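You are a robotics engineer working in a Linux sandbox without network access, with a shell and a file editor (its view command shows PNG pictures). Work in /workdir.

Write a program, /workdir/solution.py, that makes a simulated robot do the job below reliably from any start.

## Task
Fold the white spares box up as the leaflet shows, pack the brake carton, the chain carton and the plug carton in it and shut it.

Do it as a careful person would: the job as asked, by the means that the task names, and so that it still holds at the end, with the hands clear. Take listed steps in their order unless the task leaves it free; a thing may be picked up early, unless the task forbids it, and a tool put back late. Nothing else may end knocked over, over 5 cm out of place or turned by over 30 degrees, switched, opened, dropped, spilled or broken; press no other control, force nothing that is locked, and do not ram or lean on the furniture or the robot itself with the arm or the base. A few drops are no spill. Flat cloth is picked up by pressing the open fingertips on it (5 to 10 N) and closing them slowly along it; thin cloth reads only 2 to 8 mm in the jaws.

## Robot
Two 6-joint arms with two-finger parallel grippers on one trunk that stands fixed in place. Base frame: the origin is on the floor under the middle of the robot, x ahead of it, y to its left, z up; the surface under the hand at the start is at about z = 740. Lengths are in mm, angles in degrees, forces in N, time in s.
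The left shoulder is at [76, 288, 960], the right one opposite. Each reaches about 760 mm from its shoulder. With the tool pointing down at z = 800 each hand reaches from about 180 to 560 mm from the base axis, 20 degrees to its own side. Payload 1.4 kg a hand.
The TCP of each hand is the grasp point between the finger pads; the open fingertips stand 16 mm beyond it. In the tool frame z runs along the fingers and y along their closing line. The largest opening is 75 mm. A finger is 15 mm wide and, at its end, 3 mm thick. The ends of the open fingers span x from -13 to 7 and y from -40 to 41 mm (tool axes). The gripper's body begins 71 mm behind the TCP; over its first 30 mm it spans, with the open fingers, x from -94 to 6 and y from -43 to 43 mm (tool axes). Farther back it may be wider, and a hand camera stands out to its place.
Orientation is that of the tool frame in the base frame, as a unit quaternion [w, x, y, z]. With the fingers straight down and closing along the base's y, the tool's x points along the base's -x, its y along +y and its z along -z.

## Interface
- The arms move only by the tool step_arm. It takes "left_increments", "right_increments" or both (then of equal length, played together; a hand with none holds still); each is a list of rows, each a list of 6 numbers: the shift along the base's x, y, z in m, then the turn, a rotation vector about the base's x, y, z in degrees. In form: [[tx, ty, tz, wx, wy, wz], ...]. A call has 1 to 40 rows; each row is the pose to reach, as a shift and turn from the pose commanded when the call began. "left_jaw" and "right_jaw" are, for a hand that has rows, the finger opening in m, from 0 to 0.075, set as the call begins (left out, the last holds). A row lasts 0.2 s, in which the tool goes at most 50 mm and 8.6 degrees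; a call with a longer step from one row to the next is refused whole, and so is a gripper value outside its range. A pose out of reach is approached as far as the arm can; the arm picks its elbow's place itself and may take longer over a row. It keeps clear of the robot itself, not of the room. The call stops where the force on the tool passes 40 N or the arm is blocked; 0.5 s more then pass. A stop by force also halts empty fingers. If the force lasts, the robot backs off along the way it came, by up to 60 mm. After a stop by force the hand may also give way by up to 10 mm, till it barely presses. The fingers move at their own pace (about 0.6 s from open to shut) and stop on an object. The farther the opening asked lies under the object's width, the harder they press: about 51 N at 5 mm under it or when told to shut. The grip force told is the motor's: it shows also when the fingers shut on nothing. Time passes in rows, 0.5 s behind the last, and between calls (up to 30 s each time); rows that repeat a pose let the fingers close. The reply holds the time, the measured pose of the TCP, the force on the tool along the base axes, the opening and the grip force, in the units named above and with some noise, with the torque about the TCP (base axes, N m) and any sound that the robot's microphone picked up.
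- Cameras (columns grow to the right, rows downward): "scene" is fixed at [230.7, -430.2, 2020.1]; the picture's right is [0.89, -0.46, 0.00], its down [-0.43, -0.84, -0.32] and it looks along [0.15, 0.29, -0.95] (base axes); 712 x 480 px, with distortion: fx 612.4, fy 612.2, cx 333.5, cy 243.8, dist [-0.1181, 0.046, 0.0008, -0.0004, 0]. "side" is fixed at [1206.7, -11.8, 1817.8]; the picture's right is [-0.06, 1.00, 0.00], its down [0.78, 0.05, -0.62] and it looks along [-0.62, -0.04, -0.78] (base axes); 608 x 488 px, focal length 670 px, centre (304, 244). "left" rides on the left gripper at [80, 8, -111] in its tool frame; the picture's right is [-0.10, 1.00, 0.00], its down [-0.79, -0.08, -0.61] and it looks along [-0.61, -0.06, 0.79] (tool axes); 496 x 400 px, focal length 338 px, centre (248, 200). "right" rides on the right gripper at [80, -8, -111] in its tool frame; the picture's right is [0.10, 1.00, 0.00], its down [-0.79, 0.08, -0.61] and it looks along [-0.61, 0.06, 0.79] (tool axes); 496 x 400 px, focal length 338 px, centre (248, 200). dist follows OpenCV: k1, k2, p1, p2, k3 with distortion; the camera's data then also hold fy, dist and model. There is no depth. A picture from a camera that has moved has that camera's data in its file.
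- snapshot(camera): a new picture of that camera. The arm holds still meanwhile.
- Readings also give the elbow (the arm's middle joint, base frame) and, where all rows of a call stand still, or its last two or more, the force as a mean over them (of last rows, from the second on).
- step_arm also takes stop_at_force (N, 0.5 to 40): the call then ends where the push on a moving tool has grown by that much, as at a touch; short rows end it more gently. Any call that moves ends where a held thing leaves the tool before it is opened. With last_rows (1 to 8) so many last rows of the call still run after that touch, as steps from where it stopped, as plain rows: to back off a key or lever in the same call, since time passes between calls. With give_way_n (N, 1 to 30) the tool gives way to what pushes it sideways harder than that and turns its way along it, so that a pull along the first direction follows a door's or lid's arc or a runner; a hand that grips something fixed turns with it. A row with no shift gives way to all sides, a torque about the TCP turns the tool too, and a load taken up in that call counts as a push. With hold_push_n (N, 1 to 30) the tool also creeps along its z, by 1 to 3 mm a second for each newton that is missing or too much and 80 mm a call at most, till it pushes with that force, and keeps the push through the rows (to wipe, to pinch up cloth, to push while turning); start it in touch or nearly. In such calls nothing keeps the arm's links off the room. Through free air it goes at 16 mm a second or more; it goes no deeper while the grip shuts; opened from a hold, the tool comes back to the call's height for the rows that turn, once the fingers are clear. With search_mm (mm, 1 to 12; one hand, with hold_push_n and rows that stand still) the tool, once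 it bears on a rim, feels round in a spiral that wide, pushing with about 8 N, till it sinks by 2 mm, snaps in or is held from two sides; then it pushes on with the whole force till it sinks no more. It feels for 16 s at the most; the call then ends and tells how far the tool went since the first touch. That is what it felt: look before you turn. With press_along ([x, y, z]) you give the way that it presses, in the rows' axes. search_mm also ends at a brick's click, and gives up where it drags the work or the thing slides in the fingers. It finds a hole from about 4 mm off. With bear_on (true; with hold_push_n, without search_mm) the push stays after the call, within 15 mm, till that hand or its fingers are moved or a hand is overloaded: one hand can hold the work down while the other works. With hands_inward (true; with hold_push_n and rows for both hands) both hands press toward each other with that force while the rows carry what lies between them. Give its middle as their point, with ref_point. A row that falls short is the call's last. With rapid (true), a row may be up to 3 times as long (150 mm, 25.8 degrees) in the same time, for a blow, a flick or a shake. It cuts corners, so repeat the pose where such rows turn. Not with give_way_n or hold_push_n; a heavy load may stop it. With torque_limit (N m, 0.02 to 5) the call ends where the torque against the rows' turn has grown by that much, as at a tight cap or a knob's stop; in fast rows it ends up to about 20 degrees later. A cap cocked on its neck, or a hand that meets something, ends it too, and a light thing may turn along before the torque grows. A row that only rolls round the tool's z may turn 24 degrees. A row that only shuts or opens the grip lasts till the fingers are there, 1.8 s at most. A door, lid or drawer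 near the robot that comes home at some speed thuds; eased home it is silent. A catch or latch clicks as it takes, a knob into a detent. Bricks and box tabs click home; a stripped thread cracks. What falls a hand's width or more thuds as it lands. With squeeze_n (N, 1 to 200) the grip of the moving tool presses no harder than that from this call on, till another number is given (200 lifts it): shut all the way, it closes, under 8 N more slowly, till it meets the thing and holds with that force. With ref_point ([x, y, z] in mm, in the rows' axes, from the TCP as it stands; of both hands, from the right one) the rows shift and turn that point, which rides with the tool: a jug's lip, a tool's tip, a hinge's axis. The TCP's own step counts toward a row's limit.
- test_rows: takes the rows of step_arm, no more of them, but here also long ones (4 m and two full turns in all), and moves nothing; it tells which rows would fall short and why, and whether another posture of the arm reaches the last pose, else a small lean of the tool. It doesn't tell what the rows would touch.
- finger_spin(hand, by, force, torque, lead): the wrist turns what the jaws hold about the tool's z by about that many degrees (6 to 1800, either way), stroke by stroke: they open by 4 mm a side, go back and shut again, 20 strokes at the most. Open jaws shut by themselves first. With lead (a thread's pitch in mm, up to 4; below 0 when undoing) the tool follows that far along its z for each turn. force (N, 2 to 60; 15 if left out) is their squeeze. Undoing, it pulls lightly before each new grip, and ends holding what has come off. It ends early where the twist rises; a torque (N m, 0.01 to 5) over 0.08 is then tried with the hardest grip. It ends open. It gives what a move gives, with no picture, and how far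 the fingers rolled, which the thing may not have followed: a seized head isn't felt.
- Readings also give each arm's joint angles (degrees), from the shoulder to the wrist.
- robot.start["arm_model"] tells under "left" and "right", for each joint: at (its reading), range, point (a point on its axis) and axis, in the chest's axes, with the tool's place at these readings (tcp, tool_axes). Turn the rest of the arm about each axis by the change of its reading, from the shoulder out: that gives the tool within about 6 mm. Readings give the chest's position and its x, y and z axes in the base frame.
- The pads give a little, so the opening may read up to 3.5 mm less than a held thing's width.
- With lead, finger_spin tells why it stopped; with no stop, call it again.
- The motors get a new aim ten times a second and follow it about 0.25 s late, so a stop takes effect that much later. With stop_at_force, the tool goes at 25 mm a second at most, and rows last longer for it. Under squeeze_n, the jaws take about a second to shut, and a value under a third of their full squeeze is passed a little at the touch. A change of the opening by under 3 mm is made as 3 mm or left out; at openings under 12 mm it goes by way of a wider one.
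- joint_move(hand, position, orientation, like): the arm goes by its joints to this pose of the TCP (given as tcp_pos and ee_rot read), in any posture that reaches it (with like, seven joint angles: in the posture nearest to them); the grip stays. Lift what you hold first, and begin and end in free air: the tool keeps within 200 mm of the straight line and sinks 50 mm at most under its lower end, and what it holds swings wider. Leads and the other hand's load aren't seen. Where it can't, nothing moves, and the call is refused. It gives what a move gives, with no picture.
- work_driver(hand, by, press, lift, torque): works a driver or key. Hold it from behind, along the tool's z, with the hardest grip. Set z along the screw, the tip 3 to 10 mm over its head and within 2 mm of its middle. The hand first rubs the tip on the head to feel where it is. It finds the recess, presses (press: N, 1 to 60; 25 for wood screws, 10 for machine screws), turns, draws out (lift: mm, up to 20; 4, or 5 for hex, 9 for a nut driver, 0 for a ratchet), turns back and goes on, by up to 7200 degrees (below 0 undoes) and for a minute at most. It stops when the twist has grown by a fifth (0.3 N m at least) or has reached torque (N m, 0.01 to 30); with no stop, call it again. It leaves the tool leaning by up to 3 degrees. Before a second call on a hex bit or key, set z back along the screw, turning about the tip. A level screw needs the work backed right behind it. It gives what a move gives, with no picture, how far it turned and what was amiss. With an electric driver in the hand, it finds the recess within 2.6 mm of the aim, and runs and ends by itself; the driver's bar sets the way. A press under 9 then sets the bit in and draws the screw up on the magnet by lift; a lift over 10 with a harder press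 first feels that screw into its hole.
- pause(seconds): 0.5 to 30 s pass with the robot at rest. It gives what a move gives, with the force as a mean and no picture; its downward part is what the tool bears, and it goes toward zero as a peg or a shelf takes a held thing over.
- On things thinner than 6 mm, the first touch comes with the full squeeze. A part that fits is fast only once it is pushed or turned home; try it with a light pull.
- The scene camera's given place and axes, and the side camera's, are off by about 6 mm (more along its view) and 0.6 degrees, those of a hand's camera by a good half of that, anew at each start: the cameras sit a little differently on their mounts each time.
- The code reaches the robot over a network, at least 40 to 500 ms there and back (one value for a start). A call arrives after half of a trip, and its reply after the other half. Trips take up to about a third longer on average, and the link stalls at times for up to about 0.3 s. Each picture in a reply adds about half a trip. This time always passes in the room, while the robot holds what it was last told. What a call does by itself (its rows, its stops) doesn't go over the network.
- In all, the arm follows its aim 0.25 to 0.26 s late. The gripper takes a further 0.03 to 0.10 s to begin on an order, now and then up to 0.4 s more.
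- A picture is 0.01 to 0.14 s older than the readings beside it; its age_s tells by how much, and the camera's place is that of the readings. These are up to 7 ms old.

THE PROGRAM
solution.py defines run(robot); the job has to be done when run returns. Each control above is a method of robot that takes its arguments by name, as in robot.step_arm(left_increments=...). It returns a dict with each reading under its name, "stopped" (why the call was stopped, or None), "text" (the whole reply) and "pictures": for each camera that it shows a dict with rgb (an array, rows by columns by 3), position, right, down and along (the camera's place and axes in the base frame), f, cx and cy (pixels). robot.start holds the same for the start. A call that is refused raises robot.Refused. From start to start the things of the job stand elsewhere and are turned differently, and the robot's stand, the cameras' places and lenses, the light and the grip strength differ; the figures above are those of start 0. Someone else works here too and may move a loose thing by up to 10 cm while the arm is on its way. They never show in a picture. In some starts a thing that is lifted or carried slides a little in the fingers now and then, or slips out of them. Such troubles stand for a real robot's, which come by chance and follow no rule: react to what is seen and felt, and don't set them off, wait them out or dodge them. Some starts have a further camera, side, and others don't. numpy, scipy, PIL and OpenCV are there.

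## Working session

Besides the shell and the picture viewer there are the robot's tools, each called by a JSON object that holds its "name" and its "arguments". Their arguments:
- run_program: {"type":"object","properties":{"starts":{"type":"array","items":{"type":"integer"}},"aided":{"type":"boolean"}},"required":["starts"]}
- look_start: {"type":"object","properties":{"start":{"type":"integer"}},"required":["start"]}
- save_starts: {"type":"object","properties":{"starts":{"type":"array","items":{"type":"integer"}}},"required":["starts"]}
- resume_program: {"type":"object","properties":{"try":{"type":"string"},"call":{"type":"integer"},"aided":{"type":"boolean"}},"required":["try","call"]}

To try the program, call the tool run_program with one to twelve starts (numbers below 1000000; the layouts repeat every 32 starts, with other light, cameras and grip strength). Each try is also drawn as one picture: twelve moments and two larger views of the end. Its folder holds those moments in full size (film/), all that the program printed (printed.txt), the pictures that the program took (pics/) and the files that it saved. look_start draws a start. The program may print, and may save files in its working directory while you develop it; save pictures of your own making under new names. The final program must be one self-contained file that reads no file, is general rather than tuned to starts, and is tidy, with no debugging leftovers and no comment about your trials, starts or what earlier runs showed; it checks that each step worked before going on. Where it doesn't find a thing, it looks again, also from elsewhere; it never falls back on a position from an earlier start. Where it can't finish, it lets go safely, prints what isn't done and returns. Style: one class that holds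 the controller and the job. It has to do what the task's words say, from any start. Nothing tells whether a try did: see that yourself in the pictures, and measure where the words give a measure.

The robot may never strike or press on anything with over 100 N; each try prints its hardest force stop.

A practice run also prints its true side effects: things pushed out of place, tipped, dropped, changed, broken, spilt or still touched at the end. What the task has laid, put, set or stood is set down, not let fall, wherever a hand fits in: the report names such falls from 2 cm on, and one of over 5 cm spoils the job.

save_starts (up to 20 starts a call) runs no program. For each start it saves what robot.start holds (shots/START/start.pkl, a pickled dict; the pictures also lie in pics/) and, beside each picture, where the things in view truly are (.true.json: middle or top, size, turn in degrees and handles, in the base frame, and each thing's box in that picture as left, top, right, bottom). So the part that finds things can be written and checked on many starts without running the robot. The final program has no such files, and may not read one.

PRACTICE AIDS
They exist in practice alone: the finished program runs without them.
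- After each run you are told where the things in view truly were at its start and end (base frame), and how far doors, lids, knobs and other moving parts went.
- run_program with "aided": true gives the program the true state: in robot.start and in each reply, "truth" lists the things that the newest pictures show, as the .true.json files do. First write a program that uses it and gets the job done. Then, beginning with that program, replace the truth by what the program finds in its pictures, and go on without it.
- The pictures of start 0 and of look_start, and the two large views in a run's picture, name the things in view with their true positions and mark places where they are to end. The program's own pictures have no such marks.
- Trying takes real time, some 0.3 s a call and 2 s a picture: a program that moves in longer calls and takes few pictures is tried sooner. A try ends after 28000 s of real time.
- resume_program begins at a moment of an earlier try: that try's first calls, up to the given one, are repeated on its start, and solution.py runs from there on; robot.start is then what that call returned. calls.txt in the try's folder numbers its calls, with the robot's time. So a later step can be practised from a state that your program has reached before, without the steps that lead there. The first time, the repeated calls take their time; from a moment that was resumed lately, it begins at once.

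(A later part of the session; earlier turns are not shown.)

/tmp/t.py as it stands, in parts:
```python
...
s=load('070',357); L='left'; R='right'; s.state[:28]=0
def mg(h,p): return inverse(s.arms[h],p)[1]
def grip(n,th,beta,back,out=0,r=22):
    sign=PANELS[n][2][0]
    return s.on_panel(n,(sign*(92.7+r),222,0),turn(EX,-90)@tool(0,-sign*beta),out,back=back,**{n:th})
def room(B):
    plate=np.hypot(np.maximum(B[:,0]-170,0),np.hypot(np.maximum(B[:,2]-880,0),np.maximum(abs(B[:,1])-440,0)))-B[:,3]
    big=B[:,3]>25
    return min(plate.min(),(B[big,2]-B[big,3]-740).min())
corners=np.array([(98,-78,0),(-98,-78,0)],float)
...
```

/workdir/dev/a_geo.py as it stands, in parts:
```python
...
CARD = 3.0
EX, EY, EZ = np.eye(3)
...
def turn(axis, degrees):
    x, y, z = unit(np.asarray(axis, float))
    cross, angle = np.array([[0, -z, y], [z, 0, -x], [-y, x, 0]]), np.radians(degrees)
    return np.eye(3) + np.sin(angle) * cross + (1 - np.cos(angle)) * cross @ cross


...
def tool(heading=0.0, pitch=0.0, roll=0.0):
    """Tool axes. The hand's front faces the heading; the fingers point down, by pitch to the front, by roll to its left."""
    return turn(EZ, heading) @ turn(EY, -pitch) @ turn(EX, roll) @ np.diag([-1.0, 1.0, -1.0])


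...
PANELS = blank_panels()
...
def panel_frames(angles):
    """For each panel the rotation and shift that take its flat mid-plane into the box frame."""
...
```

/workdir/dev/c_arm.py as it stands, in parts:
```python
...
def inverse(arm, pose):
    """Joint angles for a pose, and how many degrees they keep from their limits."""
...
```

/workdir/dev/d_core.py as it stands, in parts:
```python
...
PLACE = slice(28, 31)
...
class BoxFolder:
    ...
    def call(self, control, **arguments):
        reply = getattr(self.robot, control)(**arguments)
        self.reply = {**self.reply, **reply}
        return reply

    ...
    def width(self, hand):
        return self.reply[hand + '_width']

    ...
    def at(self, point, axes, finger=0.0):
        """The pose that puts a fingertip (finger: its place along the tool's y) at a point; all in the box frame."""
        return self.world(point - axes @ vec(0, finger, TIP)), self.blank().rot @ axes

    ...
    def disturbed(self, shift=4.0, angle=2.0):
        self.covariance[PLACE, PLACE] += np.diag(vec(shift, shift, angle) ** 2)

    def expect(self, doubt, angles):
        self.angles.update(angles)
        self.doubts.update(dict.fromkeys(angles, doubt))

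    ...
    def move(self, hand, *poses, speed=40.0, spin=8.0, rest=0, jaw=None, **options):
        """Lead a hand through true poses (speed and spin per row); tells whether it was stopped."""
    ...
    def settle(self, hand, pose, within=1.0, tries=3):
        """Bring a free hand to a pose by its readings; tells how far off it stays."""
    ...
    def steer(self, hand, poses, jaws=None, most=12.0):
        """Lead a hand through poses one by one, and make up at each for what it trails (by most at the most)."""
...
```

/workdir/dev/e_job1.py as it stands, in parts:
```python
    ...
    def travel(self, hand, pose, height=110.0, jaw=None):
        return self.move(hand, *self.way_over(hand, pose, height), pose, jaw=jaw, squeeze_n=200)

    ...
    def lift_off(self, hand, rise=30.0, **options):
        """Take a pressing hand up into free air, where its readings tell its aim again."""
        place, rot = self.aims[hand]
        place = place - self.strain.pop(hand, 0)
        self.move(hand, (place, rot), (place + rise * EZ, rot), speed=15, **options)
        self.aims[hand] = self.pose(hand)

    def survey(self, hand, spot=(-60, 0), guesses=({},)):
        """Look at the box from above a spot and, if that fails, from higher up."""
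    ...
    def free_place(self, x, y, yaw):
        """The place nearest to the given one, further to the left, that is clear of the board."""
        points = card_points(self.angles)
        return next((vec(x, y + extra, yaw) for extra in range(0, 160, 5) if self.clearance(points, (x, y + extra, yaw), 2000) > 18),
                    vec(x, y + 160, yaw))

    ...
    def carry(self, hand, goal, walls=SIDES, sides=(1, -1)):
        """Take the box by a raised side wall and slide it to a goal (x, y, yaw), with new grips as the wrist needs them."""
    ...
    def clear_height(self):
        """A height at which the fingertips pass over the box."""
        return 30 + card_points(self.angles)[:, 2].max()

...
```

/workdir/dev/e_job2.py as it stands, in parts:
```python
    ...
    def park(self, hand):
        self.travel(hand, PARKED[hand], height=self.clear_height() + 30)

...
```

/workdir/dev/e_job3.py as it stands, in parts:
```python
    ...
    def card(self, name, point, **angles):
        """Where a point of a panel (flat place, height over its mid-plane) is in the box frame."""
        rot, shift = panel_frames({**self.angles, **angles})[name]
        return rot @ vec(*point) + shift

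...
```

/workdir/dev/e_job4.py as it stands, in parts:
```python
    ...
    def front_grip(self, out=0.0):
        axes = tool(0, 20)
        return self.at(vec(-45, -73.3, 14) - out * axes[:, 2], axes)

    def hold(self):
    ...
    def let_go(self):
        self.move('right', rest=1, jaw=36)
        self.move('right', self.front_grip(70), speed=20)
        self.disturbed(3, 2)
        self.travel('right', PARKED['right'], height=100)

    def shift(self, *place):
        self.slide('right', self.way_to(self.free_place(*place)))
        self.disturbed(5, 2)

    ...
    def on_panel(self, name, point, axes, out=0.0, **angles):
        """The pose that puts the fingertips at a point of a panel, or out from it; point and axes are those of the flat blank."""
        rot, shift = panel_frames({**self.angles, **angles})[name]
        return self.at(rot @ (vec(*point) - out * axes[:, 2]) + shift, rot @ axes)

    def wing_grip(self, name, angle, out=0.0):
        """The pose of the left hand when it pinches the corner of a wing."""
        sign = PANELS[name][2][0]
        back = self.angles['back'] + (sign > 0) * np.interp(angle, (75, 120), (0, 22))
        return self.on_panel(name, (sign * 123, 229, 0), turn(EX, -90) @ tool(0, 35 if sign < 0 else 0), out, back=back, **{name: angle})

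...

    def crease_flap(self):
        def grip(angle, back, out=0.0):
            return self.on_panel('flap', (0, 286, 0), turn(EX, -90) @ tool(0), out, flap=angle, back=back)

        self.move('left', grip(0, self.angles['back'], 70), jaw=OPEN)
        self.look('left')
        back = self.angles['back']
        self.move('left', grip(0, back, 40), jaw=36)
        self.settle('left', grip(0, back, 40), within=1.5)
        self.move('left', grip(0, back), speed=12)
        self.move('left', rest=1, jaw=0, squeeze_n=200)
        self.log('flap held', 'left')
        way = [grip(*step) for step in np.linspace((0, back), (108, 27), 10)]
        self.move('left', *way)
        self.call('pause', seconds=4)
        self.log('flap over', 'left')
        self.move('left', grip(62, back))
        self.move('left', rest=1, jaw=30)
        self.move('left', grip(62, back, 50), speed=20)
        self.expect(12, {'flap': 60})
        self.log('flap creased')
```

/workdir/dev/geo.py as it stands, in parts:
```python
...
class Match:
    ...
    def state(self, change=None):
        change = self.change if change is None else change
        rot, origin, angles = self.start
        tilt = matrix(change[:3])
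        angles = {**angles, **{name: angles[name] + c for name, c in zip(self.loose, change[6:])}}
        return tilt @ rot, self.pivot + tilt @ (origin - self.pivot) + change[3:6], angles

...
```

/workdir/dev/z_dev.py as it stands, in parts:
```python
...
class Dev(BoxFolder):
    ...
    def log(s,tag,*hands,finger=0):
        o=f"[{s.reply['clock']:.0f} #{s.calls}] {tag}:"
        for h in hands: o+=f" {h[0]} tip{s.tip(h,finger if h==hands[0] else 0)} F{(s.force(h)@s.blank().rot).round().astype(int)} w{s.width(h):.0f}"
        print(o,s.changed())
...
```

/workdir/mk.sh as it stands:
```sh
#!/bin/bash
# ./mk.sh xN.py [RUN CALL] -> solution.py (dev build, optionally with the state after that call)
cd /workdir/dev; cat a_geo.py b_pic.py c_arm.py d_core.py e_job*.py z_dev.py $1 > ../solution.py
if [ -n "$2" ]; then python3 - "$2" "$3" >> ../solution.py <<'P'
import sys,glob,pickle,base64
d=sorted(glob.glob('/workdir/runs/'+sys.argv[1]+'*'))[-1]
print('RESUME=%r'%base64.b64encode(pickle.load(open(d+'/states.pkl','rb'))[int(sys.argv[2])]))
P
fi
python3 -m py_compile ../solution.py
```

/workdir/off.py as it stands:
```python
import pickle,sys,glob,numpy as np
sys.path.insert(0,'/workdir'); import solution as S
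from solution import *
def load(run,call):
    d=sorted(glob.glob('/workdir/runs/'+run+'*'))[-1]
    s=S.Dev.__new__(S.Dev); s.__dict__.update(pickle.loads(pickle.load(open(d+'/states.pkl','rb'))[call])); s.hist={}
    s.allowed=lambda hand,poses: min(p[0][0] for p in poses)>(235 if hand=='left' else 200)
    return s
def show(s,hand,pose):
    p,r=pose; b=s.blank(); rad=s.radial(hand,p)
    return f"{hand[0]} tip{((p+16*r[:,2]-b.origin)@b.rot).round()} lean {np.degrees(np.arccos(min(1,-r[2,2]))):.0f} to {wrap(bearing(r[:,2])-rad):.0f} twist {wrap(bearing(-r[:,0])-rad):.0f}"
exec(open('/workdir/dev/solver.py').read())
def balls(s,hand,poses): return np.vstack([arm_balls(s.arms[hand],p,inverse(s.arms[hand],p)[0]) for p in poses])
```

```bash
cd /workdir; cat > /tmp/u.py <<'E'
exec(open('/tmp/t.py').read().split('e0=33')[0])
def search(tag,f,params,top=5):
  res=[]
  for x,yaw in itertools.product(range(320,480,20),range(-35,46,10)):
    y=70-(corners@turn(EZ,yaw).T)[:,1].min(); s.state[PLACE]=x,y,yaw
    h=s.front_grip(); mh=mg(R,h)
    if mh<5: continue
    for pr in params:
        P,pen=f(*pr)
        ms=[round(mg(L,p)) for p in P]; m=min(ms); near=min(p[0][0] for p in P)
        if m<0 or near<260: continue
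        B=balls(s,L,P); g=gap(B,balls(s,R,[h])); rm=room(B)
        res.append((min(m,mh,g/2,rm/2,16)-pen,x,round(y),yaw,pr,ms,round(mh),round(g),round(rm),round(near)))
  res.sort(reverse=True); print(tag,len(res)); [print('    %.0f'%r[0],r[1:]) for r in res[:top]]
e0=33
for n in ('left wing','right wing'):
    def one(b0,b1,t1): return [grip(n,0,b0,e0,45),grip(n,0,b0,e0),grip(n,60,(b0+b1)/2,e0*.7),grip(n,t1,b1,0),grip(n,93,b1,0,-15),grip(n,93,b1,0,70)],(b1-b0)/15+(124-t1)/4
    search(n+' single',one,list(itertools.product((0,15,30,45),(55,70,85),(110,120))))
    def spin(b0,b1): return [grip(n,0,b0,e0,45),grip(n,0,b0,e0),grip(n,60,(b0+b1)/2,e0),grip(n,118,b1,e0+5),grip(n,70,b1,e0,70)],(b1-b0)/15
    search(n+' spin',spin,[(a,a+d) for a in (0,15,30,45) for d in (0,15,30)])
    def hem(t0,b): return [grip(n,t0,b-15,e0,70),grip(n,t0,b-15,e0),grip(n,122,b,0),grip(n,93,b,0,-15),grip(n,93,b,0,70)],(t0-70)/5
    search(n+' hem',hem,list(itertools.product((72,85),(60,75,90))))
E
python3 /tmp/u.py
```

```text
left wing single 165
    9 (440, 171, -15, (45, 85, 110), [19, 22, 19, 15, 42, 26], 29, 119, 31, 348)
    7 (420, 171, -15, (45, 85, 110), [16, 23, 15, 19, 43, 28], 35, 118, 27, 328)
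    5 (460, 156, -5, (30, 70, 110), [22, 28, 20, 13, 38, 21], 35, 156, 22, 337)
    4 (460, 156, -5, (30, 85, 110), [22, 28, 13, 21, 37, 31], 35, 124, 22, 337)
    4 (460, 171, -15, (45, 85, 110), [21, 21, 24, 10, 39, 23], 21, 120, 31, 368)
left wing spin 111
    10 (460, 156, -5, (30, 30), [22, 28, 34, 10, 20], 35, 128, 22, 337)
    8 (460, 156, -5, (30, 45), [22, 28, 26, 9, 33], 35, 91, 22, 337)
    8 (420, 171, -15, (45, 60), [16, 23, 20, 9, 25], 35, 56, 27, 328)
    7 (420, 171, -15, (45, 75), [16, 23, 13, 9, 11], 35, 32, 27, 328)
    7 (420, 171, -15, (45, 45), [16, 23, 28, 7, 27], 35, 88, 27, 328)
left wing hem 100
    12 (340, 190, -35, (72, 90), [16, 12, 12, 44, 31], 14, 50, 33, 331)
    10 (420, 156, -5, (85, 90), [22, 14, 13, 24, 32], 45, 45, 33, 332)
    10 (360, 182, -25, (85, 90), [22, 15, 13, 37, 34], 28, 33, 33, 335)
    9 (440, 156, 5, (85, 75), [23, 13, 14, 21, 30], 44, 83, 25, 323)
    9 (460, 156, 5, (85, 90), [25, 17, 12, 21, 29], 37, 53, 33, 345)
right wing single 27
    -0 (420, 182, 25, (0, 55, 110), [7, 21, 9, 11, 24, 14], 39, 217, 37, 385)
    -0 (400, 182, 25, (0, 55, 110), [8, 21, 12, 7, 22, 12], 45, 217, 37, 365)
    -1 (460, 190, 35, (0, 85, 110), [25, 31, 10, 12, 34, 38], 9, 159, 36, 397)
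    -1 (440, 182, 25, (0, 55, 120), [6, 19, 6, 4, 25, 16], 32, 213, 37, 405)
    -1 (460, 190, 35, (0, 55, 110), [25, 31, 19, 6, 27, 26], 9, 217, 37, 376)
right wing spin 35
    14 (440, 190, 35, (0, 15), [24, 31, 36, 15, 17], 22, 182, 76, 387)
    10 (420, 190, 35, (0, 15), [23, 32, 35, 11, 17], 32, 181, 70, 367)
    9 (440, 190, 35, (0, 30), [24, 31, 30, 12, 11], 22, 156, 76, 391)
    8 (460, 190, 35, (0, 15), [25, 31, 36, 19, 17], 9, 183, 76, 407)
    7 (400, 190, 35, (0, 15), [22, 32, 35, 8, 17], 39, 180, 54, 347)
right wing hem 40
    6 (360, 156, -5, (85, 75), [9, 24, 9, 12, 9], 49, 127, 39, 452)
    5 (420, 171, 15, (85, 60), [9, 25, 8, 20, 13], 45, 153, 41, 432)
    5 (380, 171, -15, (85, 90), [8, 23, 9, 10, 10], 39, 88, 33, 508)
    5 (360, 171, -15, (85, 90), [12, 25, 8, 10, 10], 40, 96, 33, 488)
    5 (340, 171, -15, (85, 90), [15, 26, 8, 10, 10], 39, 102, 33, 468)
```

```bash
cd /workdir; python3 - <<'E'
t=open('dev/e_job4.py').read()
i=t.index("    def wing_grip("); j=t.index("    def crease_flap(")
new='''    def wing_pose(self, name, angle, slant, back, roll=None, jaw=CARD, out=0.0):
        """The left hand with its outer fingertip on a wing; it is turned as if it pinched the wing at roll."""
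        sign, laid = PANELS[name][2][0], dict(back=back, lid=self.angles['lid'] * (back > 0))
        rot, _ = panel_frames({**self.angles, **laid, name: angle if roll is None else roll})[name]
        axes = rot @ turn(EX, -90) @ tool(0, -sign * slant)
        return self.at(self.card(name, (sign * 115, 222, -CARD / 2), **laid, **{name: angle}) - out * axes[:, 2], axes, jaw / 2)

    def fold_wing(self, name, slants):
        """Pinch a wing, turn it past square as the lid goes down on the table, and press it flat there."""
        start, back = self.angles[name], self.angles['back']
        self.travel('left', self.wing_pose(name, start, slants[0], back, out=48), height=self.clear_height(), jaw=50)
        self.settle('left', self.aims['left'], within=1.5)
        self.move('left', self.wing_pose(name, start, slants[0], back), speed=12)
        self.move('left', rest=1, jaw=0, squeeze_n=200)
        self.log('wing held', 'left')
        self.move('left', *(self.wing_pose(name, *step) for step in np.linspace((start, slants[0], back), (114, slants[1], 0), 12)), spin=6)
        self.log('wing over', 'left')
        steps = ((114, 110, 24), (118, 106, 48), (135, 102, 50), (152, 97, 50), (175, 92, 50))
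        self.steer('left', [self.wing_pose(name, angle, slants[1], 0, roll, jaw) for angle, roll, jaw in steps], [step[2] for step in steps])
        self.call('pause', seconds=4)
        self.log('wing flat', 'left')
        self.move('left', *(self.wing_pose(name, angle, slants[1], 0, 92, 50) for angle in (150, 120, 90)), speed=10)
        self.lift_off('left', 120)
        self.expect(10, {name: 93, 'back': back - 10})
        self.disturbed(5, 2)
        self.log('wing done')

'''
open('dev/e_job4.py','w').write(t[:i]+new+t[j:])
E
cat > dev/x2.py <<'E'
def job(s):
    s.verbose=True
    s.park('left'); s.hold()
    s.shift(440,171,-15); s.survey('left',(-90,150))
    s.fold_wing('left wing',(45,80)); s.call('snapshot',camera='side')
    s.park('left'); s.shift(450,190,35); s.survey('left',(0,150))
    s.fold_wing('right wing',(0,70)); s.call('snapshot',camera='side'); s.survey('left',(0,150))
E
./mk.sh x2.py 070 357
```

```text
(no output)
```

{"name": "resume_program", "arguments": {"try": "070_start4", "call": 357, "aided": true}}

```text
start 4: the program ran to its end; ended at 669 s after 46 calls; force stops 0; side effects: spares box front is still touched; spares box inner is still touched; picture: runs/072_start4/film.png
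truly, at the start (base frame, mm): white spares box middle [410.0, 186.0, 741.0], turned -98.0 degrees; brake carton middle [234.0, -101.0, 762.0], turned -72.0 degrees; white spares box inside top [412.0, 186.0, 743.0], turned -98.0 degrees; chain carton middle [316.0, -80.0, 761.0], turned -82.0 degrees; plug carton middle [399.0, -60.0, 763.0], turned -73.0 degrees; spares board middle [311.0, -82.0, 746.0], turned -76.0 degrees; white spares box front wall middle [310.0, 201.0, 741.0], turned to -0.0 degrees (shut 90.0, open 0.0); white spares box right front ear middle [291.0, 82.0, 741.0], turned to -0.0 degrees (shut 90.0, open 0.0); white spares box wall top middle [283.0, 205.0, 741.0], turned to -0.0 degrees (shut 90.0, open 0.0); white spares box inner wall middle [257.0, 208.0, 741.0], turned to -0.0 degrees (shut 90.0, open 0.0); white spares box right side middle [393.0, 67.0, 741.0], turned to 0.0 degrees (shut 90.0, open 0.0); white spares box left front ear middle [326.0, 320.0, 741.0], turned to -0.0 degrees (shut 90.0, open 0.0); white spares box left side middle [427.0, 305.0, 741.0], turned to 0.0 degrees (shut 90.0, open 0.0); white spares box back wall middle [510.0, 171.0, 741.0], turned to -0.0 degrees (shut 90.0, open 0.0); white spares box right back ear middle [492.0, 52.0, 741.0], turned to 0.0 degrees (shut 90.0, open 0.0); white spares box left back ear middle [527.0, 291.0, 741.0], turned to 0.0 degrees (shut 90.0, open 0.0)
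truly, at the end (base frame, mm): white spares box middle [452.0, 186.0, 742.0], turned 36.0 degrees; brake carton middle [234.0, -101.0, 762.0], turned -72.0 degrees; white spares box inside top [451.0, 188.0, 744.0], turned 36.0 degrees; chain carton middle [316.0, -81.0, 761.0], turned -82.0 degrees; plug carton middle [399.0, -60.0, 763.0], turned -73.0 degrees; white spares box left front ear middle [440.0, 88.0, 767.0], turned to 89.6 degrees (shut 90.0, open 0.0); white spares box inner wall middle [493.0, 130.0, 769.0], turned to 99.3 degrees (shut 90.0, open 0.0); white spares box front wall middle [497.0, 124.0, 768.0], turned to 89.6 degrees (shut 90.0, open 0.0); white spares box wall top middle [494.0, 127.0, 792.0], turned to 81.2 degrees (shut 90.0, open 0.0); white spares box left side middle [374.0, 131.0, 767.0], turned to 90.5 degrees (shut 90.0, open 0.0); white spares box lid middle [338.0, 346.0, 746.0], turned to 1.0 degrees (shut 90.0, open 0.0); white spares box left back ear middle [350.0, 209.0, 765.0], turned to 80.8 degrees (shut 90.0, open 0.0); white spares box back wall middle [393.0, 268.0, 742.0], turned to 2.3 degrees (shut 90.0, open 0.0); white spares box right back ear middle [464.0, 291.0, 766.0], turned to 81.2 degrees (shut 90.0, open 0.0); white spares box right side middle [531.0, 243.0, 767.0], turned to 88.8 degrees (shut 90.0, open 0.0); white spares box left lid wing middle [253.0, 288.0, 761.0], turned to 53.7 degrees (shut 90.0, open 0.0)
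truly, parts that move: white spares box front wall turns from 90 (shut) to 0 (open) degrees: -0 at the start, -0 to 89.6 on the way, 89.6 at the end; white spares box right front ear turns from 90 (shut) to 0 (open) degrees: -0 at the start, -0 to -0 on the way, -0 at the end; white spares box wall top turns from 90 (shut) to 0 (open) degrees: -0 at the start, -0 to 81.4 on the way, 81.2 at the end; white spares box inner wall turns from 90 (shut) to 0 (open) degrees: -0 at the start, -0 to 99.3 on the way, 99.3 at the end; white spares box right side turns from 90 (shut) to 0 (open) degrees: 0 at the start, 0 to 88.8 on the way, 88.8 at the end; white spares box left front ear turns from 90 (shut) to 0 (open) degrees: -0 at the start, -0 to 89.6 on the way, 89.6 at the end; white spares box left side turns from 90 (shut) to 0 (open) degrees: 0 at the start, 0 to 90.6 on the way, 90.5 at the end; white spares box back wall turns from 90 (shut) to 0 (open) degrees: -0 at the start, -0.9 to 34.8 on the way, 2.3 at the end
[596 #362] held: r tip[-45.4 -73.7  10.7] F[-2 -4 -1] w8 iw=99 box(421, 163, -15, 0)
[598 #364] carried [440. 171. -15.]: r tip[-44.1 -75.6  15.1] F[0 1 1] w8  box(440, 163, -14, 0)
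   #366 look l 87/0.83 moved[-2.   0.3 -0.5] 
[609 #372] wing held: l tip[-117.5  194.8   81.5] F[-1  1  0] w2 bw=33 box(440, 162, -15, 0)
   #373 left hand SHORT: row 23 (row 23: joint 4 at its end (1 is at the shoulder); short by 4.0 mm and 4.0 degrees)
[614 #373] wing over: l tip[-84.  212.6  32.9] F[3 6 8] w2 bw=1 rbe=81 lbe=81 lid=8 lw=109 box(439, 158, -15, 1)
[615 #374] steer: l tip[-97.9 226.4  18. ] F[4 4 0] w24 bw=-1 lid=1 lw=71 box(445, 158, -16, 1)
[617 #375] steer: l tip[-90.4 227.9  21.8] F[-1  3  2] w48 lw=59 box(449, 154, -18, 1)
[618 #376] steer: l tip[-90.9 226.6  19.4] F[-1  3  2] w51 
[618 #377] steer: l tip[-90.8 225.7  15.7] F[3 6 5] w51 lw=53 box(451, 153, -18, 2)
[620 #378] steer: l tip[-94.2 225.   10.9] F[ 0  7 13] w52 lw=46
[624 #379] wing flat: l tip[-68.7 223.5   6.5] F[-2  5 12] w52 
[628 #381] wing done: bw=11 lid=2 lw=54 box(445, 160, -16, 1)
[636 #385] carried [450. 190.  35.]: r tip[-40.8 -74.1  14. ] F[6 2 0] w8  box(453, 186, 35, 1)
   #387 look l 125/0.80 moved[ 0.5  3.7 -0.9] lbe=82±3(81) bw=12±3(11) lw=93±10(54)
   #388 left hand SHORT: row 12 (row 12: joint 4 at its end (1 is at the shoulder); short by 17.0 mm and 7.0 degrees)
   #389 the left forearm leant on something, up to 25 N
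   #390 the left forearm leant on something, up to 25 N
[645 #390] wing held: l tip[115.  221.3  48.8] F[-4  2 14] w0 bw=4 box(452, 186, 35, 1)
   #391 left hand SHORT: row 3 (row 3: joint 4 at its end (1 is at the shoulder); short by 3.0 mm and 5.0 degrees) | the left forearm leant on something, up to 25 N
[646 #391] wing over: l tip[114.8 220.7  47.2] F[-4  3 13] w0 
   #392 the left forearm leant on something, up to 26 N | stopped in row 3 (left hand): the arm was blocked (forearm on something outside); the commanded pose is now the measured
[654 #393] steer: l tip[ 83.2 221.4  20.1] F[ 3  0 -2] w24 bw=1 box(452, 187, 35, 1)
[655 #394] steer: l tip[ 84.9 222.6  22.9] F[ 1 -1 -2] w48 lid=1 box(452, 187, 36, 1)
[656 #395] steer: l tip[ 80.8 220.8  19.3] F[-2  1  1] w51 
[657 #396] steer: l tip[ 72.9 221.   14. ] F[-2  0  2] w51 
[658 #397] steer: l tip[ 72.9 222.1   7.3] F[-2  0  7] w51 
[662 #398] wing flat: l tip[ 47.5 222.    6.4] F[-2  0  8] w51 
[666 #400] wing done: bw=2
   #403 look l 103/0.77 moved[-0.4 -0.1  0.4] lw=93±10(54) rw=73±3(0)
```

```bash
cd /workdir
cat > /tmp/u.py <<'E'
exec(open('/tmp/t.py').read().split('e0=33')[0])
def gr(n,th,beta,back,out,facing):
    sign=PANELS[n][2][0]; head=0 if sign*facing>0 else 180
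    return s.on_panel(n,(sign*(92.7+24),228,0),turn(EX,-90)@tool(head,-facing*beta),out,back=back,**{n:th})
e0=33
for n,facing,betas in (('right wing',1,(30,45,60)),('left wing',1,(30,45,60)),('left wing',-1,(85,))):
  print(n,facing,'rows x, cols yaw: start margin/end margin')
  yaws=range(-45,56,10); print('     ',' '.join(f'{y:9d}' for y in yaws))
  for x in range(320,501,30):
    o=''
    for yaw in yaws:
        y=70-(corners@turn(EZ,yaw).T)[:,1].min(); s.state[PLACE]=x,y,yaw
        def sc(P): return min(min(mg(L,p) for p in P),room(balls(s,L,P)))
        a=max((sc([gr(n,0,b,e0,o_,facing) for o_ in (0,45)]),b) for b in (0,15,30,45))
        b=max((sc([gr(n,157,b,e,0,facing)]),b,e) for b in betas for e in (30,45,60))
        o+=f' {a[0]:4.0f}/{b[0]:<4.0f}' if mg(R,s.front_grip())>3 else ' '*10
    print(x,' ',o)
E
python3 /tmp/u.py
```

```text
right wing 1 rows x, cols yaw: start margin/end margin
            -45       -35       -25       -15        -5         5        15        25        35        45        55
320               -39/-31   -37/-39   -35/-31   -32/-23   -13/-20    -1/-21     8/-17    -2/-20     6/-18     1/-9  
350               -39/-33   -37/-39   -34/-28   -31/-17   -29/-19    -4/-19     8/-12    11/-16     7/-16     1/-7  
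380               -39/-35   -36/-37   -34/-26   -30/-16   -27/-17    -9/-13     7/-9     19/-11     8/-12     1/-3  
410                         -36/-35   -33/-24   -29/-14   -25/-14   -23/-11     6/-9     21/-6     17/-7      0/1   
440                         -35/-34   -32/-23   -28/-13   -24/-7    -21/-9      3/-4     22/0      31/-2            
470                                   -31/-22   -27/-12   -22/-4    -18/-6     -1/-1                                
500                                             -26/-11   -21/-4    -16/-1                                          
left wing 1 rows x, cols yaw: start margin/end margin
            -45       -35       -25       -15        -5         5        15        25        35        45        55
320                -7/-3      4/0      -0/4     -33/8     -51/12    -51/16    -51/15    -51/7     -51/-5    -51/-5  
350                -8/-8      4/-4      5/-0     -3/5     -51/10    -51/14    -51/19    -51/16    -51/17    -51/15  
380               -10/-16     5/-11     8/-5     -0/1     -34/7     -51/11    -51/18    -51/21    -51/16    -51/16  
410                           5/-20     8/-11     4/-4     -5/3     -49/8     -51/16    -51/21    -51/21    -51/22  
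440                           5/-34     4/-21    -1/-10    -4/-2    -21/5     -51/14    -51/23    -51/26            
470                                    -1/-33    -5/-21    -8/-8    -13/1     -31/11                                
500                                              -9/-32   -12/-19   -19/-5                                          
left wing -1 rows x, cols yaw: start margin/end margin
            -45       -35       -25       -15        -5         5        15        25        35        45        55
320               -18/-32    -5/-29     1/-23    -0/-17   -17/-11   -48/-6    -48/-2    -48/-19   -48/-22   -48/-25 
350               -21/-41    -5/-39     1/-32    -2/-24   -17/-17   -24/-11   -48/-5    -48/-3    -48/-23   -48/-26 
380               -27/-48    -5/-50     1/-44    -5/-32   -17/-23   -19/-16   -39/-10   -48/-4    -48/-7    -48/-27 
410                          -6/-50    13/-52     4/-48    -9/-31   -19/-23   -19/-15   -47/-8    -48/-8    -48/-12 
440                          -7/-50    16/-52    10/-53     4/-44   -19/-30   -19/-21   -22/-13   -47/-9            
470                                    19/-52    21/-53    14/-54     1/-41   -19/-28                               
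500                                              23/-53    20/-54    14/-54                                         
```

```bash
cd /workdir; cat > /tmp/v.py <<'E'
exec(open('/tmp/u.py').read().split('e0=33')[0])
def search(tag,f,params,top=5,xs=range(340,481,20),yaws=range(-35,46,10)):
  res=[]
  for x,yaw in itertools.product(xs,yaws):
    y=70-(corners@turn(EZ,yaw).T)[:,1].min(); s.state[PLACE]=x,y,yaw
    h=s.front_grip(); mh=mg(R,h)
    if mh<5: continue
    for pr in params:
        P,pen=f(*pr)
        ms=[round(mg(L,p)) for p in P]; m=min(ms); near=min(p[0][0] for p in P)
        if m<0 or near<260: continue
        B=balls(s,L,P); g=gap(B,balls(s,R,[h])); rm=room(B)
        res.append((min(m,mh,g/2,rm/2,20)-pen,x,round(y),yaw,pr,ms,round(mh),round(g),round(rm),round(near)))
  res.sort(reverse=True); print(tag,len(res)); [print('    %.0f'%r[0],r[1:]) for r in res[:top]]
e0=33
if __name__=='__main__':
  for n in ('left wing','right wing'):
    def two(fa,b0,b1,e1): return [gr(n,70,b0,e0,45,fa),gr(n,70,b0,e0,0,fa),gr(n,115,(b0+b1)/2,(e0+e1)/2,0,fa),gr(n,158,b1,e1,0,fa),gr(n,95,b1,e0,60,fa)],abs(b1-b0)/8+(e1-e0)/10
    search(n,two,[(fa,b,b+d,e) for fa in (1,-1) for b in ((30,45,60,75,90) if fa>0 else (70,85,100)) for d in (0,20) for e in (33,50) if fa>0 or b+d>80],8)
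E
python3 /tmp/v.py
```

```text
Traceback (most recent call last):
  File "/tmp/v.py", line 1, in <module>
    exec(open('/tmp/u.py').read().split('e0=33')[0])
    ~~~~^^^^^^^^^^^^^^^^^^^^^^^^^^^^^^^^^^^^^^^^^^^^
  File "<string>", line 1
    exec(open('/tmp/t.py').read().split('
                                        ^
SyntaxError: unterminated string literal (detected at line 1)
```

```bash
cd /workdir; python3 - <<'E'
t=open('/tmp/t.py').read().split('e0=33')[0]
u=open('/tmp/u.py').read(); u=u[u.index('def gr('):u.index('\ne0=33')]
v=open('/tmp/v.py').read(); body=v[v.index('def search'):v.index('\ne0=33')]
open('srch.py','w').write(t+u+'\n'+body+'\n')
open('/tmp/v.py','w').write("exec(open('/workdir/srch.py').read())"+v[v.index('\ne0=33'):])
E
python3 /tmp/v.py
```

```text
left wing 1
    -2 (460, 171, 15, (1, 30, 30, 50), [6, 0, 24, 2, 22], 31, 124, 77, 296)
right wing 3
    -4 (380, 194, 45, (1, 75, 95, 50), [2, 12, 24, 7, 7], 39, 0, 41, 305)
    -5 (360, 194, 45, (1, 75, 95, 50), [5, 15, 19, 6, 9], 45, -1, 21, 285)
    -5 (340, 194, 45, (1, 75, 95, 50), [7, 17, 14, 4, 11], 50, -2, 1, 265)
```

```bash
cd /workdir; cat > /tmp/v.py <<'E'
exec(open('/workdir/srch.py').read())
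def det(n,x,yaw,fa,b,e=33,ths=(70,100,130,158)):
    y=70-(corners@turn(EZ,yaw).T)[:,1].min(); s.state[PLACE]=x,y,yaw
    print(n,x,yaw,fa,b)
    for th in ths:
        p=gr(n,th,b,e,0,fa); j,m=inverse(s.arms[L],p); print('  ',th,show(s,L,p),j.round(),round(m),p[0].round())
det('left wing',430,25,1,45); det('right wing',430,25,1,45);det('right wing',430,0,1,70);det('right wing',430,0,-1,85)
E
python3 /tmp/v.py
```

```text
left wing 430 25 1 45
   70 l tip[-101.  191.  103.] lean 20 to -23 twist -84 [  4. -29. 143.  34.  85. -73.] -13 [253. 315. 858.]
   100 l tip[-89. 191. 104.] lean 14 to -101 twist -64 [ -6.  -0. 132.  50.  76. -65.] 11 [270. 321. 859.]
   130 l tip[-77. 194.  99.] lean 33 to -130 twist -46 [-15.  26. 111.  69.  68. -59.] 19 [283. 332. 853.]
   158 l tip[-70. 199.  92.] lean 53 to -131 twist -34 [-23.  48.  93.  86.  62. -54.] 2 [289. 343. 841.]
right wing 430 25 1 45
   70 l tip[101. 191. 103.] lean 20 to -126 twist -66 [-16.  47.  67.  78.  75. -70.] 10 [443. 403. 858.]
   100 l tip[ 89. 191. 104.] lean 14 to -50 twist -87 [-13.  21. 108.  42.  79. -83.] 35 [426. 395. 859.]
   130 l tip[ 77. 194.  99.] lean 33 to -23 twist -107 [ -13.    4.  141.    4.   79. -101.] 2 [410. 391. 853.]
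   158 l tip[ 70. 199.  92.] lean 53 to -25 twist -122 [ -21.   10.  143.  -42.   66. -118.] -21 [397. 394. 841.]
right wing 430 0 1 70
   70 l tip[101. 191. 103.] lean 22 to 145 twist -87 [  4.  78.  24.  88. 100. -75.] -20 [536. 336. 858.]
   100 l tip[ 89. 191. 104.] lean 16 to 49 twist -98 [  6.  38.  86.  48. 103. -90.] 28 [516. 335. 859.]
   130 l tip[ 77. 194.  99.] lean 38 to 5 twist -109 [   3.   19.  130.   -6.   98. -108.] 10 [498. 340. 852.]
   158 l tip[ 70. 199.  92.] lean 61 to -13 twist -117 [  -6.   31.  143.  -64.   80. -118.] -9 [487. 348. 839.]
right wing 430 0 -1 85
   70 l tip[101. 191. 103.] lean 34 to 124 twist 88 [  0.  77.  24.  88. 116. 102.] -23 [536. 332. 856.]
   100 l tip[ 89. 191. 104.] lean 30 to 65 twist 85 [  1.  36.  86.  47. 118.  85.] 33 [516. 331. 858.]
   130 l tip[ 77. 194.  99.] lean 47 to 23 twist 82 [ -3.  17. 130. -11. 108.  66.] 13 [497. 336. 850.]
   158 l tip[ 70. 199.  92.] lean 69 to 2 twist 79 [-12.  29. 143. -68.  86.  55.] -7 [486. 345. 837.]
```

```bash
cd /workdir; cat > /tmp/v.py <<'E'
exec(open('/workdir/srch.py').read())
def ev(n,th,beta,x,yaw,e=33,out=0,fa=1):
    y=70-(corners@turn(EZ,yaw).T)[:,1].min(); s.state[PLACE]=x,y,yaw
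    p=gr(n,th,beta,e,out,fa); h=s.front_grip(); B=balls(s,L,[p])
    return min(mg(L,p),mg(R,h),room(B)/1.5,(p[0][0]-250)/2,gap(B,balls(s,R,[h]))/1.5)
import random
for n,bmin in (('left wing',32),('right wing',32)):
  def score(v):
    b0,b1,x0,x1,y0,y1,e1=v
    if b1<bmin or b0<0 or not 30<=e1<=55: return -99,[]
    ms=[ev(n,0,b0,x0,y0,33,45)]+[ev(n,158*k,b0+(b1-b0)*k,x0+(x1-x0)*k,y0+(y1-y0)*k,33+(e1-33)*k) for k in np.linspace(0,1,7)]
    return min(min(ms),22)-abs(b1-b0)/15-abs(y1-y0)/30-abs(x1-x0)/60,np.round(ms)
  for trial in range(3):
    rng=np.random.default_rng(trial)
    v=np.array([20,45,400,430,-25,25,35.] if n=='left wing' else [0,50+15*trial,430,470,33,25-10*trial,35.]); best=score(v)
    for i in range(700):
        w=v+rng.normal(size=7)*[6,6,12,12,4,4,4]*(rng.random(7)<.5); c=score(w)
        if c[0]>best[0]: v,best=w,c
    print(n,v.round(),round(best[0]),best[1])
E
time python3 /tmp/v.py
```

```text
left wing [ 29.  62. 328. 361. -20.  40.  53.] -26 [  1.  11. -21. -21. -17. -17. -16. -18.]
left wing [ 40.  52. 309. 423. -23.  39.  51.] -25 [  4.   5. -21. -21.  -5.   2.   7.   6.]
left wing [ 39.  40. 323. 374. -23.  48.  55.] -25 [  3.  13. -21. -20. -17. -18. -17. -18.]
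right wing [  5.  43. 470. 479.  32.  28.  54.] -4 [ 2.  5.  4.  4.  4.  3.  3. -1.]
right wing [  8.  95. 430. 501.  50.  15.  31.] -2 [9. 9. 9. 7. 9. 9. 8. 6.]
right wing [  8.  97. 401. 500.  47.  15.  30.] -2 [20.  7. 12.  7. 20. 17. 13.  7.]
real	0m35.505s
user	0m35.675s
sys	0m0.028s
```

```bash
cd /workdir; cat > /tmp/v.py <<'E'
exec(open('/workdir/srch.py').read())
def ev(n,fa,b,t0):
    P=[gr(n,t0,b,33,45,fa),gr(n,t0,b,33,0,fa),gr(n,158,b,33,0,fa)]
    m=min(mg(L,p) for p in P)
    if m<-5: return m
    P.append(gr(n,112,b,33,0,fa))
    return min(m,mg(L,P[-1]),room(balls(s,L,P))/1.5,(min(p[0][0] for p in P)-250)/2)
for y in (200,280):
  print('y',y); yaws=list(range(-105,-24,15))+list(range(45,121,15)); print('   ',' '.join(f'{a:15d}' for a in yaws))
  for x in range(280,561,40):
    o=''
    for yaw in yaws:
        s.state[PLACE]=x,y,yaw
        r=[max((ev(n,fa,b,75),b*fa) for fa,b in ((1,35),(1,50),(1,65),(1,80),(1,95),(-1,85),(-1,100))) for n in ('left wing','right wing')]
        o+=' '+''.join(f'{m:3.0f}({b:3d})' if m>0 else '   .    ' for m,b in r)[:15]
    print(x,o)
E
time python3 /tmp/v.py
```

```text
y 200
               -105             -90             -75             -60             -45             -30              45              60              75              90             105             120
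280   10(-100) 19(-8  11(-100) 21(-8    .     25(-85    .     19(-85    .      6(-85    .       .       .       .       .       .       .       .       .       .       .       .       .       .   
320   11(-100) 19(-8  11(-100) 22(-1    .     25(-85    .     17(-85    .     11(-85    .      2(-85    .       .       .       .       .       .       .       .       .       .       .       .   
360   12(-100) 14(-1  10(-100) 22(-1    .     26(-10    .     24(-10    .     13(-10    .      1(-10    .       .       .       .       .       .       .       .       .       .       .       .   
400   13(-100) 14(-1    .     22(-10    .     26(-10    .     16(-10    .       .       .       .       .       .       .       .       .       .       .       .       .       .       .       .   
440   14(-100) 12(-1    .     22(-10    .       .       .       .       .       .       .       .       .       .       .       .       .      6( 80    .       .       .       .       .       .   
480     .       .       .       .       .       .       .       .       .       .       .       .      1( 50)   .      7( 65)   .     10( 65)  8( 65    .     13( 65    .      3( 65    .       .   
520     .       .       .       .       .       .       .       .       .       .       .       .      8( 50)   .     15( 50)   .     15( 65) 11( 65   1( 65) 20( 65    .     10( 50    .       .   
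560     .       .       .       .       .       .       .       .       .       .       .       .      5( 35)   .     24( 50)   .     13( 50)  5( 65    .     25( 50    .     16( 50    .      7( 35
y 280
               -105             -90             -75             -60             -45             -30              45              60              75              90             105             120
280   19(-85) 14(-85  20(-85) 19(-85  10(-100) 20(-8    .     23(-85    .     18(-85    .      6(-85    .       .       .       .       .       .       .       .       .       .       .       .   
320   19(-85) 10(-10  14(-85) 19(-85  11(-100) 20(-8    .     24(-85    .     22(-85    .     14(-85    .       .       .       .       .       .       .       .       .       .       .       .   
360   19(-85) 11(-10  12(-100) 19(-8  11(-100) 21(-1    .     26(-10    .     21(-10    .      9(-10    .       .       .       .       .       .       .       .       .       .       .       .   
400   19(-100) 11(-1  12(-100) 15(-1    .     22(-10    .     26(-10    .     24(-10    .      7(-10    .       .       .       .       .       .       .       .       .       .       .       .   
440   20(-100)   .    13(-100) 15(-1    .     23(-10    .      8(-10    .       .       .       .       .       .       .       .       .      2( 80    .       .       .       .       .       .   
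480    3(-100)   .      .       .       .       .       .       .       .       .       .       .       .       .      5( 65)   .     10( 65)   .      4( 65) 12( 65    .     10( 65    .       .   
520     .       .       .       .       .       .       .       .       .       .       .       .       .       .      8( 50)   .     21( 65)   .     13( 65) 15( 65    .     14( 65    .      6( 50
560     .       .       .       .       .       .       .       .       .       .       .       .      6( 35)   .     14( 50)   .     26( 50)   .      8( 65) 11( 65    .     22( 50    .      6( 50
real	0m6.130s
user	0m6.261s
sys	0m0.044s
```

```bash
cd /workdir
python3 - <<'E'
t=open('dev/e_job4.py').read()
i=t.index("    def wing_pose(")
new='''    def bend_panel(self, name, point, heading, pitch, over, release):
        """Pinch a panel of the raised lid at a point, bend it over and let go of it at the release angle.

        At heading and pitch 0 the fingers come from the flap's end, with the hand's front to the right."""
        def grip(angle, out=0.0):
            return self.on_panel(name, point, turn(EX, -90) @ tool(heading, pitch), out, **{name: angle})

        start = self.angles[name]
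        self.travel('left', grip(start, 48), height=self.clear_height(), jaw=50)
        self.settle('left', grip(start, 48), within=1.5)
        self.move('left', grip(start), speed=12)
        self.move('left', rest=1, jaw=0, squeeze_n=200)
        self.log(name + ' held', 'left')
        if 0.5 < self.width('left') < 7:
            self.move('left', *map(grip, np.linspace(start, over, 10)), spin=6)
            self.settle('left', grip(over), within=2, tries=1)
            self.call('pause', seconds=5)
            self.log('over', 'left')
            self.move('left', *map(grip, np.linspace(over, release, 6)))
            self.expect(10, {name: 0.585 * over})
            start = release
        self.move('left', rest=1, jaw=30)
        self.move('left', grip(start, 50), speed=20)
        self.expect(6, {'back': self.angles['back']})
        self.disturbed(5, 2)
        self.log('bent')

    def crease_lid_parts(self):
        self.shift(430, 171, -15)
        self.survey('left', (-90, 150))
        self.bend_panel('left wing', (-117, 222, 0), 0, 45, 106, 65)
        self.survey('left', (-90, 150))
        self.park('left')
        self.shift(440, 190, 35)
        self.survey('left', (0, 150))
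        self.bend_panel('right wing', (120, 226, 0), 0, -5, 106, 65)
        self.survey('left', (0, 150))
        self.bend_panel('flap', (0, 286, 0), 0, 0, 104, 62)
        self.survey('left', (0, 150))
        self.park('left')

    def square_wings(self):
        self.carry('left', self.free_place(345, 270, -95))
        for name, sign in (('left wing', -1), ('right wing', 1)):
            self.survey('left', (0, 100))
            self.bend_panel(name, (sign * 116, 205, 0), 90 + 90 * sign, 90, 160, 95)
        self.survey('left', (0, 100))
'''
open('dev/e_job4.py','w').write(t[:i]+new)
E
cat > dev/x2.py <<'E'
def job(s):
    s.verbose=True
    s.park('left'); s.hold()
    s.crease_lid_parts(); s.let_go(); s.log('stage 1')
    s.square_wings(); s.call('snapshot',camera='side'); s.log('stage 2')
E
./mk.sh x2.py 070 357
```

```text
(no output)
```

{"name": "resume_program", "arguments": {"try": "070_start4", "call": 357, "aided": true}}

```text
start 4: the program ran to its end; ended at 801 s after 117 calls; force stops 0; side effects: none; picture: runs/073_start4/film.png
truly, at the start (base frame, mm): white spares box middle [410.0, 186.0, 741.0], turned -98.0 degrees; brake carton middle [234.0, -101.0, 762.0], turned -72.0 degrees; white spares box inside top [412.0, 186.0, 743.0], turned -98.0 degrees; chain carton middle [316.0, -80.0, 761.0], turned -82.0 degrees; plug carton middle [399.0, -60.0, 763.0], turned -73.0 degrees; spares board middle [311.0, -82.0, 746.0], turned -76.0 degrees; white spares box front wall middle [310.0, 201.0, 741.0], turned to -0.0 degrees (shut 90.0, open 0.0); white spares box right front ear middle [291.0, 82.0, 741.0], turned to -0.0 degrees (shut 90.0, open 0.0); white spares box wall top middle [283.0, 205.0,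 741.0], turned to -0.0 degrees (shut 90.0, open 0.0); white spares box inner wall middle [257.0, 208.0, 741.0], turned to -0.0 degrees (shut 90.0, open 0.0); white spares box right side middle [393.0, 67.0, 741.0], turned to 0.0 degrees (shut 90.0, open 0.0); white spares box left front ear middle [326.0, 320.0, 741.0], turned to -0.0 degrees (shut 90.0, open 0.0); white spares box left side middle [427.0, 305.0, 741.0], turned to 0.0 degrees (shut 90.0, open 0.0); white spares box back wall middle [510.0, 171.0, 741.0], turned to -0.0 degrees (shut 90.0, open 0.0); white spares box right back ear middle [492.0, 52.0, 741.0], turned to 0.0 degrees (shut 90.0, open 0.0); white spares box left back ear middle [527.0, 291.0, 741.0], turned to 0.0 degrees (shut 90.0, open 0.0)
truly, at the end (base frame, mm): white spares box middle [364.0, 239.0, 741.0], turned -90.0 degrees; brake carton middle [234.0, -101.0, 762.0], turned -72.0 degrees; chain carton middle [316.0, -81.0, 761.0], turned -82.0 degrees; plug carton middle [399.0, -60.0, 763.0], turned -73.0 degrees; white spares box lid flap middle [610.0, 241.0, 865.0], turned to 21.0 degrees (shut 90.0, open 0.0); white spares box left lid wing middle [532.0, 332.0, 824.0], turned to 90.8 degrees (shut 90.0, open 0.0); white spares box right lid wing middle [533.0, 149.0, 824.0], turned to 91.9 degrees (shut 90.0, open 0.0); white spares box lid middle [541.0, 240.0, 807.0], turned to 5.3 degrees (shut 90.0, open 0.0); white spares box left back ear middle [438.0, 309.0, 765.0], turned to 87.5 degrees (shut 90.0, open 0.0); white spares box right back ear middle [439.0, 171.0, 765.0], turned to 87.5 degrees (shut 90.0, open 0.0); white spares box back wall middle [462.0, 240.0, 754.0], turned to 30.0 degrees (shut 90.0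, open 0.0); white spares box wall top middle [291.0, 239.0, 790.0], turned to 80.9 degrees (shut 90.0, open 0.0); white spares box left side middle [364.0, 335.0, 766.0], turned to 91.6 degrees (shut 90.0, open 0.0); white spares box right side middle [365.0, 143.0, 766.0], turned to 91.5 degrees (shut 90.0, open 0.0); white spares box inner wall middle [294.0, 239.0, 767.0], turned to 98.1 degrees (shut 90.0, open 0.0); white spares box front wall middle [287.0, 239.0, 766.0], turned to 89.5 degrees (shut 90.0, open 0.0)
truly, parts that move: white spares box front wall turns from 90 (shut) to 0 (open) degrees: -0 at the start, -0 to 89.6 on the way, 89.5 at the end; white spares box right front ear turns from 90 (shut) to 0 (open) degrees: -0 at the start, -0 to -0 on the way, -0 at the end; white spares box wall top turns from 90 (shut) to 0 (open) degrees: -0 at the start, -0 to 81.5 on the way, 80.9 at the end; white spares box inner wall turns from 90 (shut) to 0 (open) degrees: -0 at the start, -0 to 99.2 on the way, 98.1 at the end; white spares box right side turns from 90 (shut) to 0 (open) degrees: 0 at the start, 0 to 91.6 on the way, 91.5 at the end; white spares box left front ear turns from 90 (shut) to 0 (open) degrees: -0 at the start, -0 to 89.6 on the way, 89.6 at the end; white spares box left side turns from 90 (shut) to 0 (open) degrees: 0 at the start, 0 to 91.6 on the way, 91.6 at the end; white spares box back wall turns from 90 (shut) to 0 (open) degrees: -0 at the start, -0 to 35.2 on the way, 30 at the end
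 box(441, 187, 36, 0)
   #397 look l 119/0.82 moved[-0.4  1.8 -0.1] 
[670 #401] flap held: l tip[ -0.4 254.1 115.8] F[-1 -1  0] w2 bw=34 box(441, 186, 36, 0)
   #403 left hand SHORT: row 1 (row 1: joint 4 at its end (1 is at the shoulder); short by 5.0 mm and 1.0 degrees)
[682 #404] over: l tip[ -2.5 224.  115.7] F[-1  2  2] w2 bw=30 lid=2 flap=104 box(442, 185, 36, 0)
[687 #407] bent: bw=32 lid=-0 flap=60 box(442, 187, 36, 0)
   #409 look l 104/0.80 moved[ 0.3 -2.  -0.1] 
[698 #413] stage 1: iw=98 box(442, 186, 36, 0)
[706 #418] pinched: l tip[94.5  1.  23.8] F[ 5 -4  4] w2 rs=92 rbe=88 box(439, 186, 36, 0)
[715 #422] carried [378.9 242.5 -49.6]: l tip[91.2  0.1 26.4] F[1 0 4] w2  box(376, 241, -49, 0)
[718 #425] let go: 
   #426 look l FAILED (np.int64(58), np.float64(0.59))
   #428 look l 172/0.77 moved[-3.5  5.5  0.2] rbe=87±3(88)
[733 #433] pinched: l tip[-95.1  -0.2  27.1] F[1 1 4] w2 ls=92 lbe=88 box(378, 240, -48, 0)
[740 #437] carried [345. 270. -95.]: l tip[-91.4   1.1  29. ] F[ 1 -4  3] w2  box(348, 257, -94, 1)
[743 #440] let go:  box(348, 257, -94, 0)
   #441 look l 92/0.76 moved[ -0.1 -10.6   1.6] ls=84±3(92) lw=57±3(60)
   #443 look l 82/0.79 moved[ 2.7 -0.6  0.3] ls=84±3(92)
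[754 #449] left wing held: l tip[-106.3  178.4   85.5] F[ 1 -4  0] w2 lid=-1 lw=57 box(351, 252, -92, 1)
[765 #452] over: l tip[-69.3 186.8  71. ] F[-2 -2  3] w2 bw=31 lid=18 lw=154 flap=21 box(354, 241, -89, 18)
[770 #455] bent: lid=6 lw=91 flap=38 box(361, 230, -86, 0)
   #457 look l FAILED (np.int64(41), np.float64(0.42))
   #459 look l 52/0.62 moved[ 18.7 -13.2   4.2] ls=84±4(92) lid=0±0(6) flap=54±3(38)
[781 #464] right wing held: l tip[102.8 178.6  81.7] F[2 5 0] w2 lid=5 rw=58 box(368, 247, -92, 1)
[792 #467] over: l tip[ 71.8 182.6  73.6] F[ 1 -2  3] w2 lid=20 rw=156 flap=5 box(356, 236, -86, 21)
[797 #470] bent: lid=5 rw=92 flap=21 box(364, 239, -90, 0)
   #472 look l FAILED (np.int64(53), np.float64(0.54))
   #474 look l FAILED (np.int64(50), np.float64(0.53))
Traceback (most recent call last):
  File "solution.py", line 1255, in run
    try: job(s)
         ~~~^^^
  File "solution.py", line 1262, in job
    s.square_wings(); s.call('snapshot',camera='side'); s.log('stage 2')
    ~~~~~~~~~~~~~~^^
  File "solution.py", line 1196, in square_wings
    self.survey('left', (0, 100))
    ~~~~~~~~~~~^^^^^^^^^^^^^^^^^^
  File "solution.py", line 714, in survey
    raise Unfinished('the box is lost from sight')
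<run_path>.Unfinished: the box is lost from sight
```

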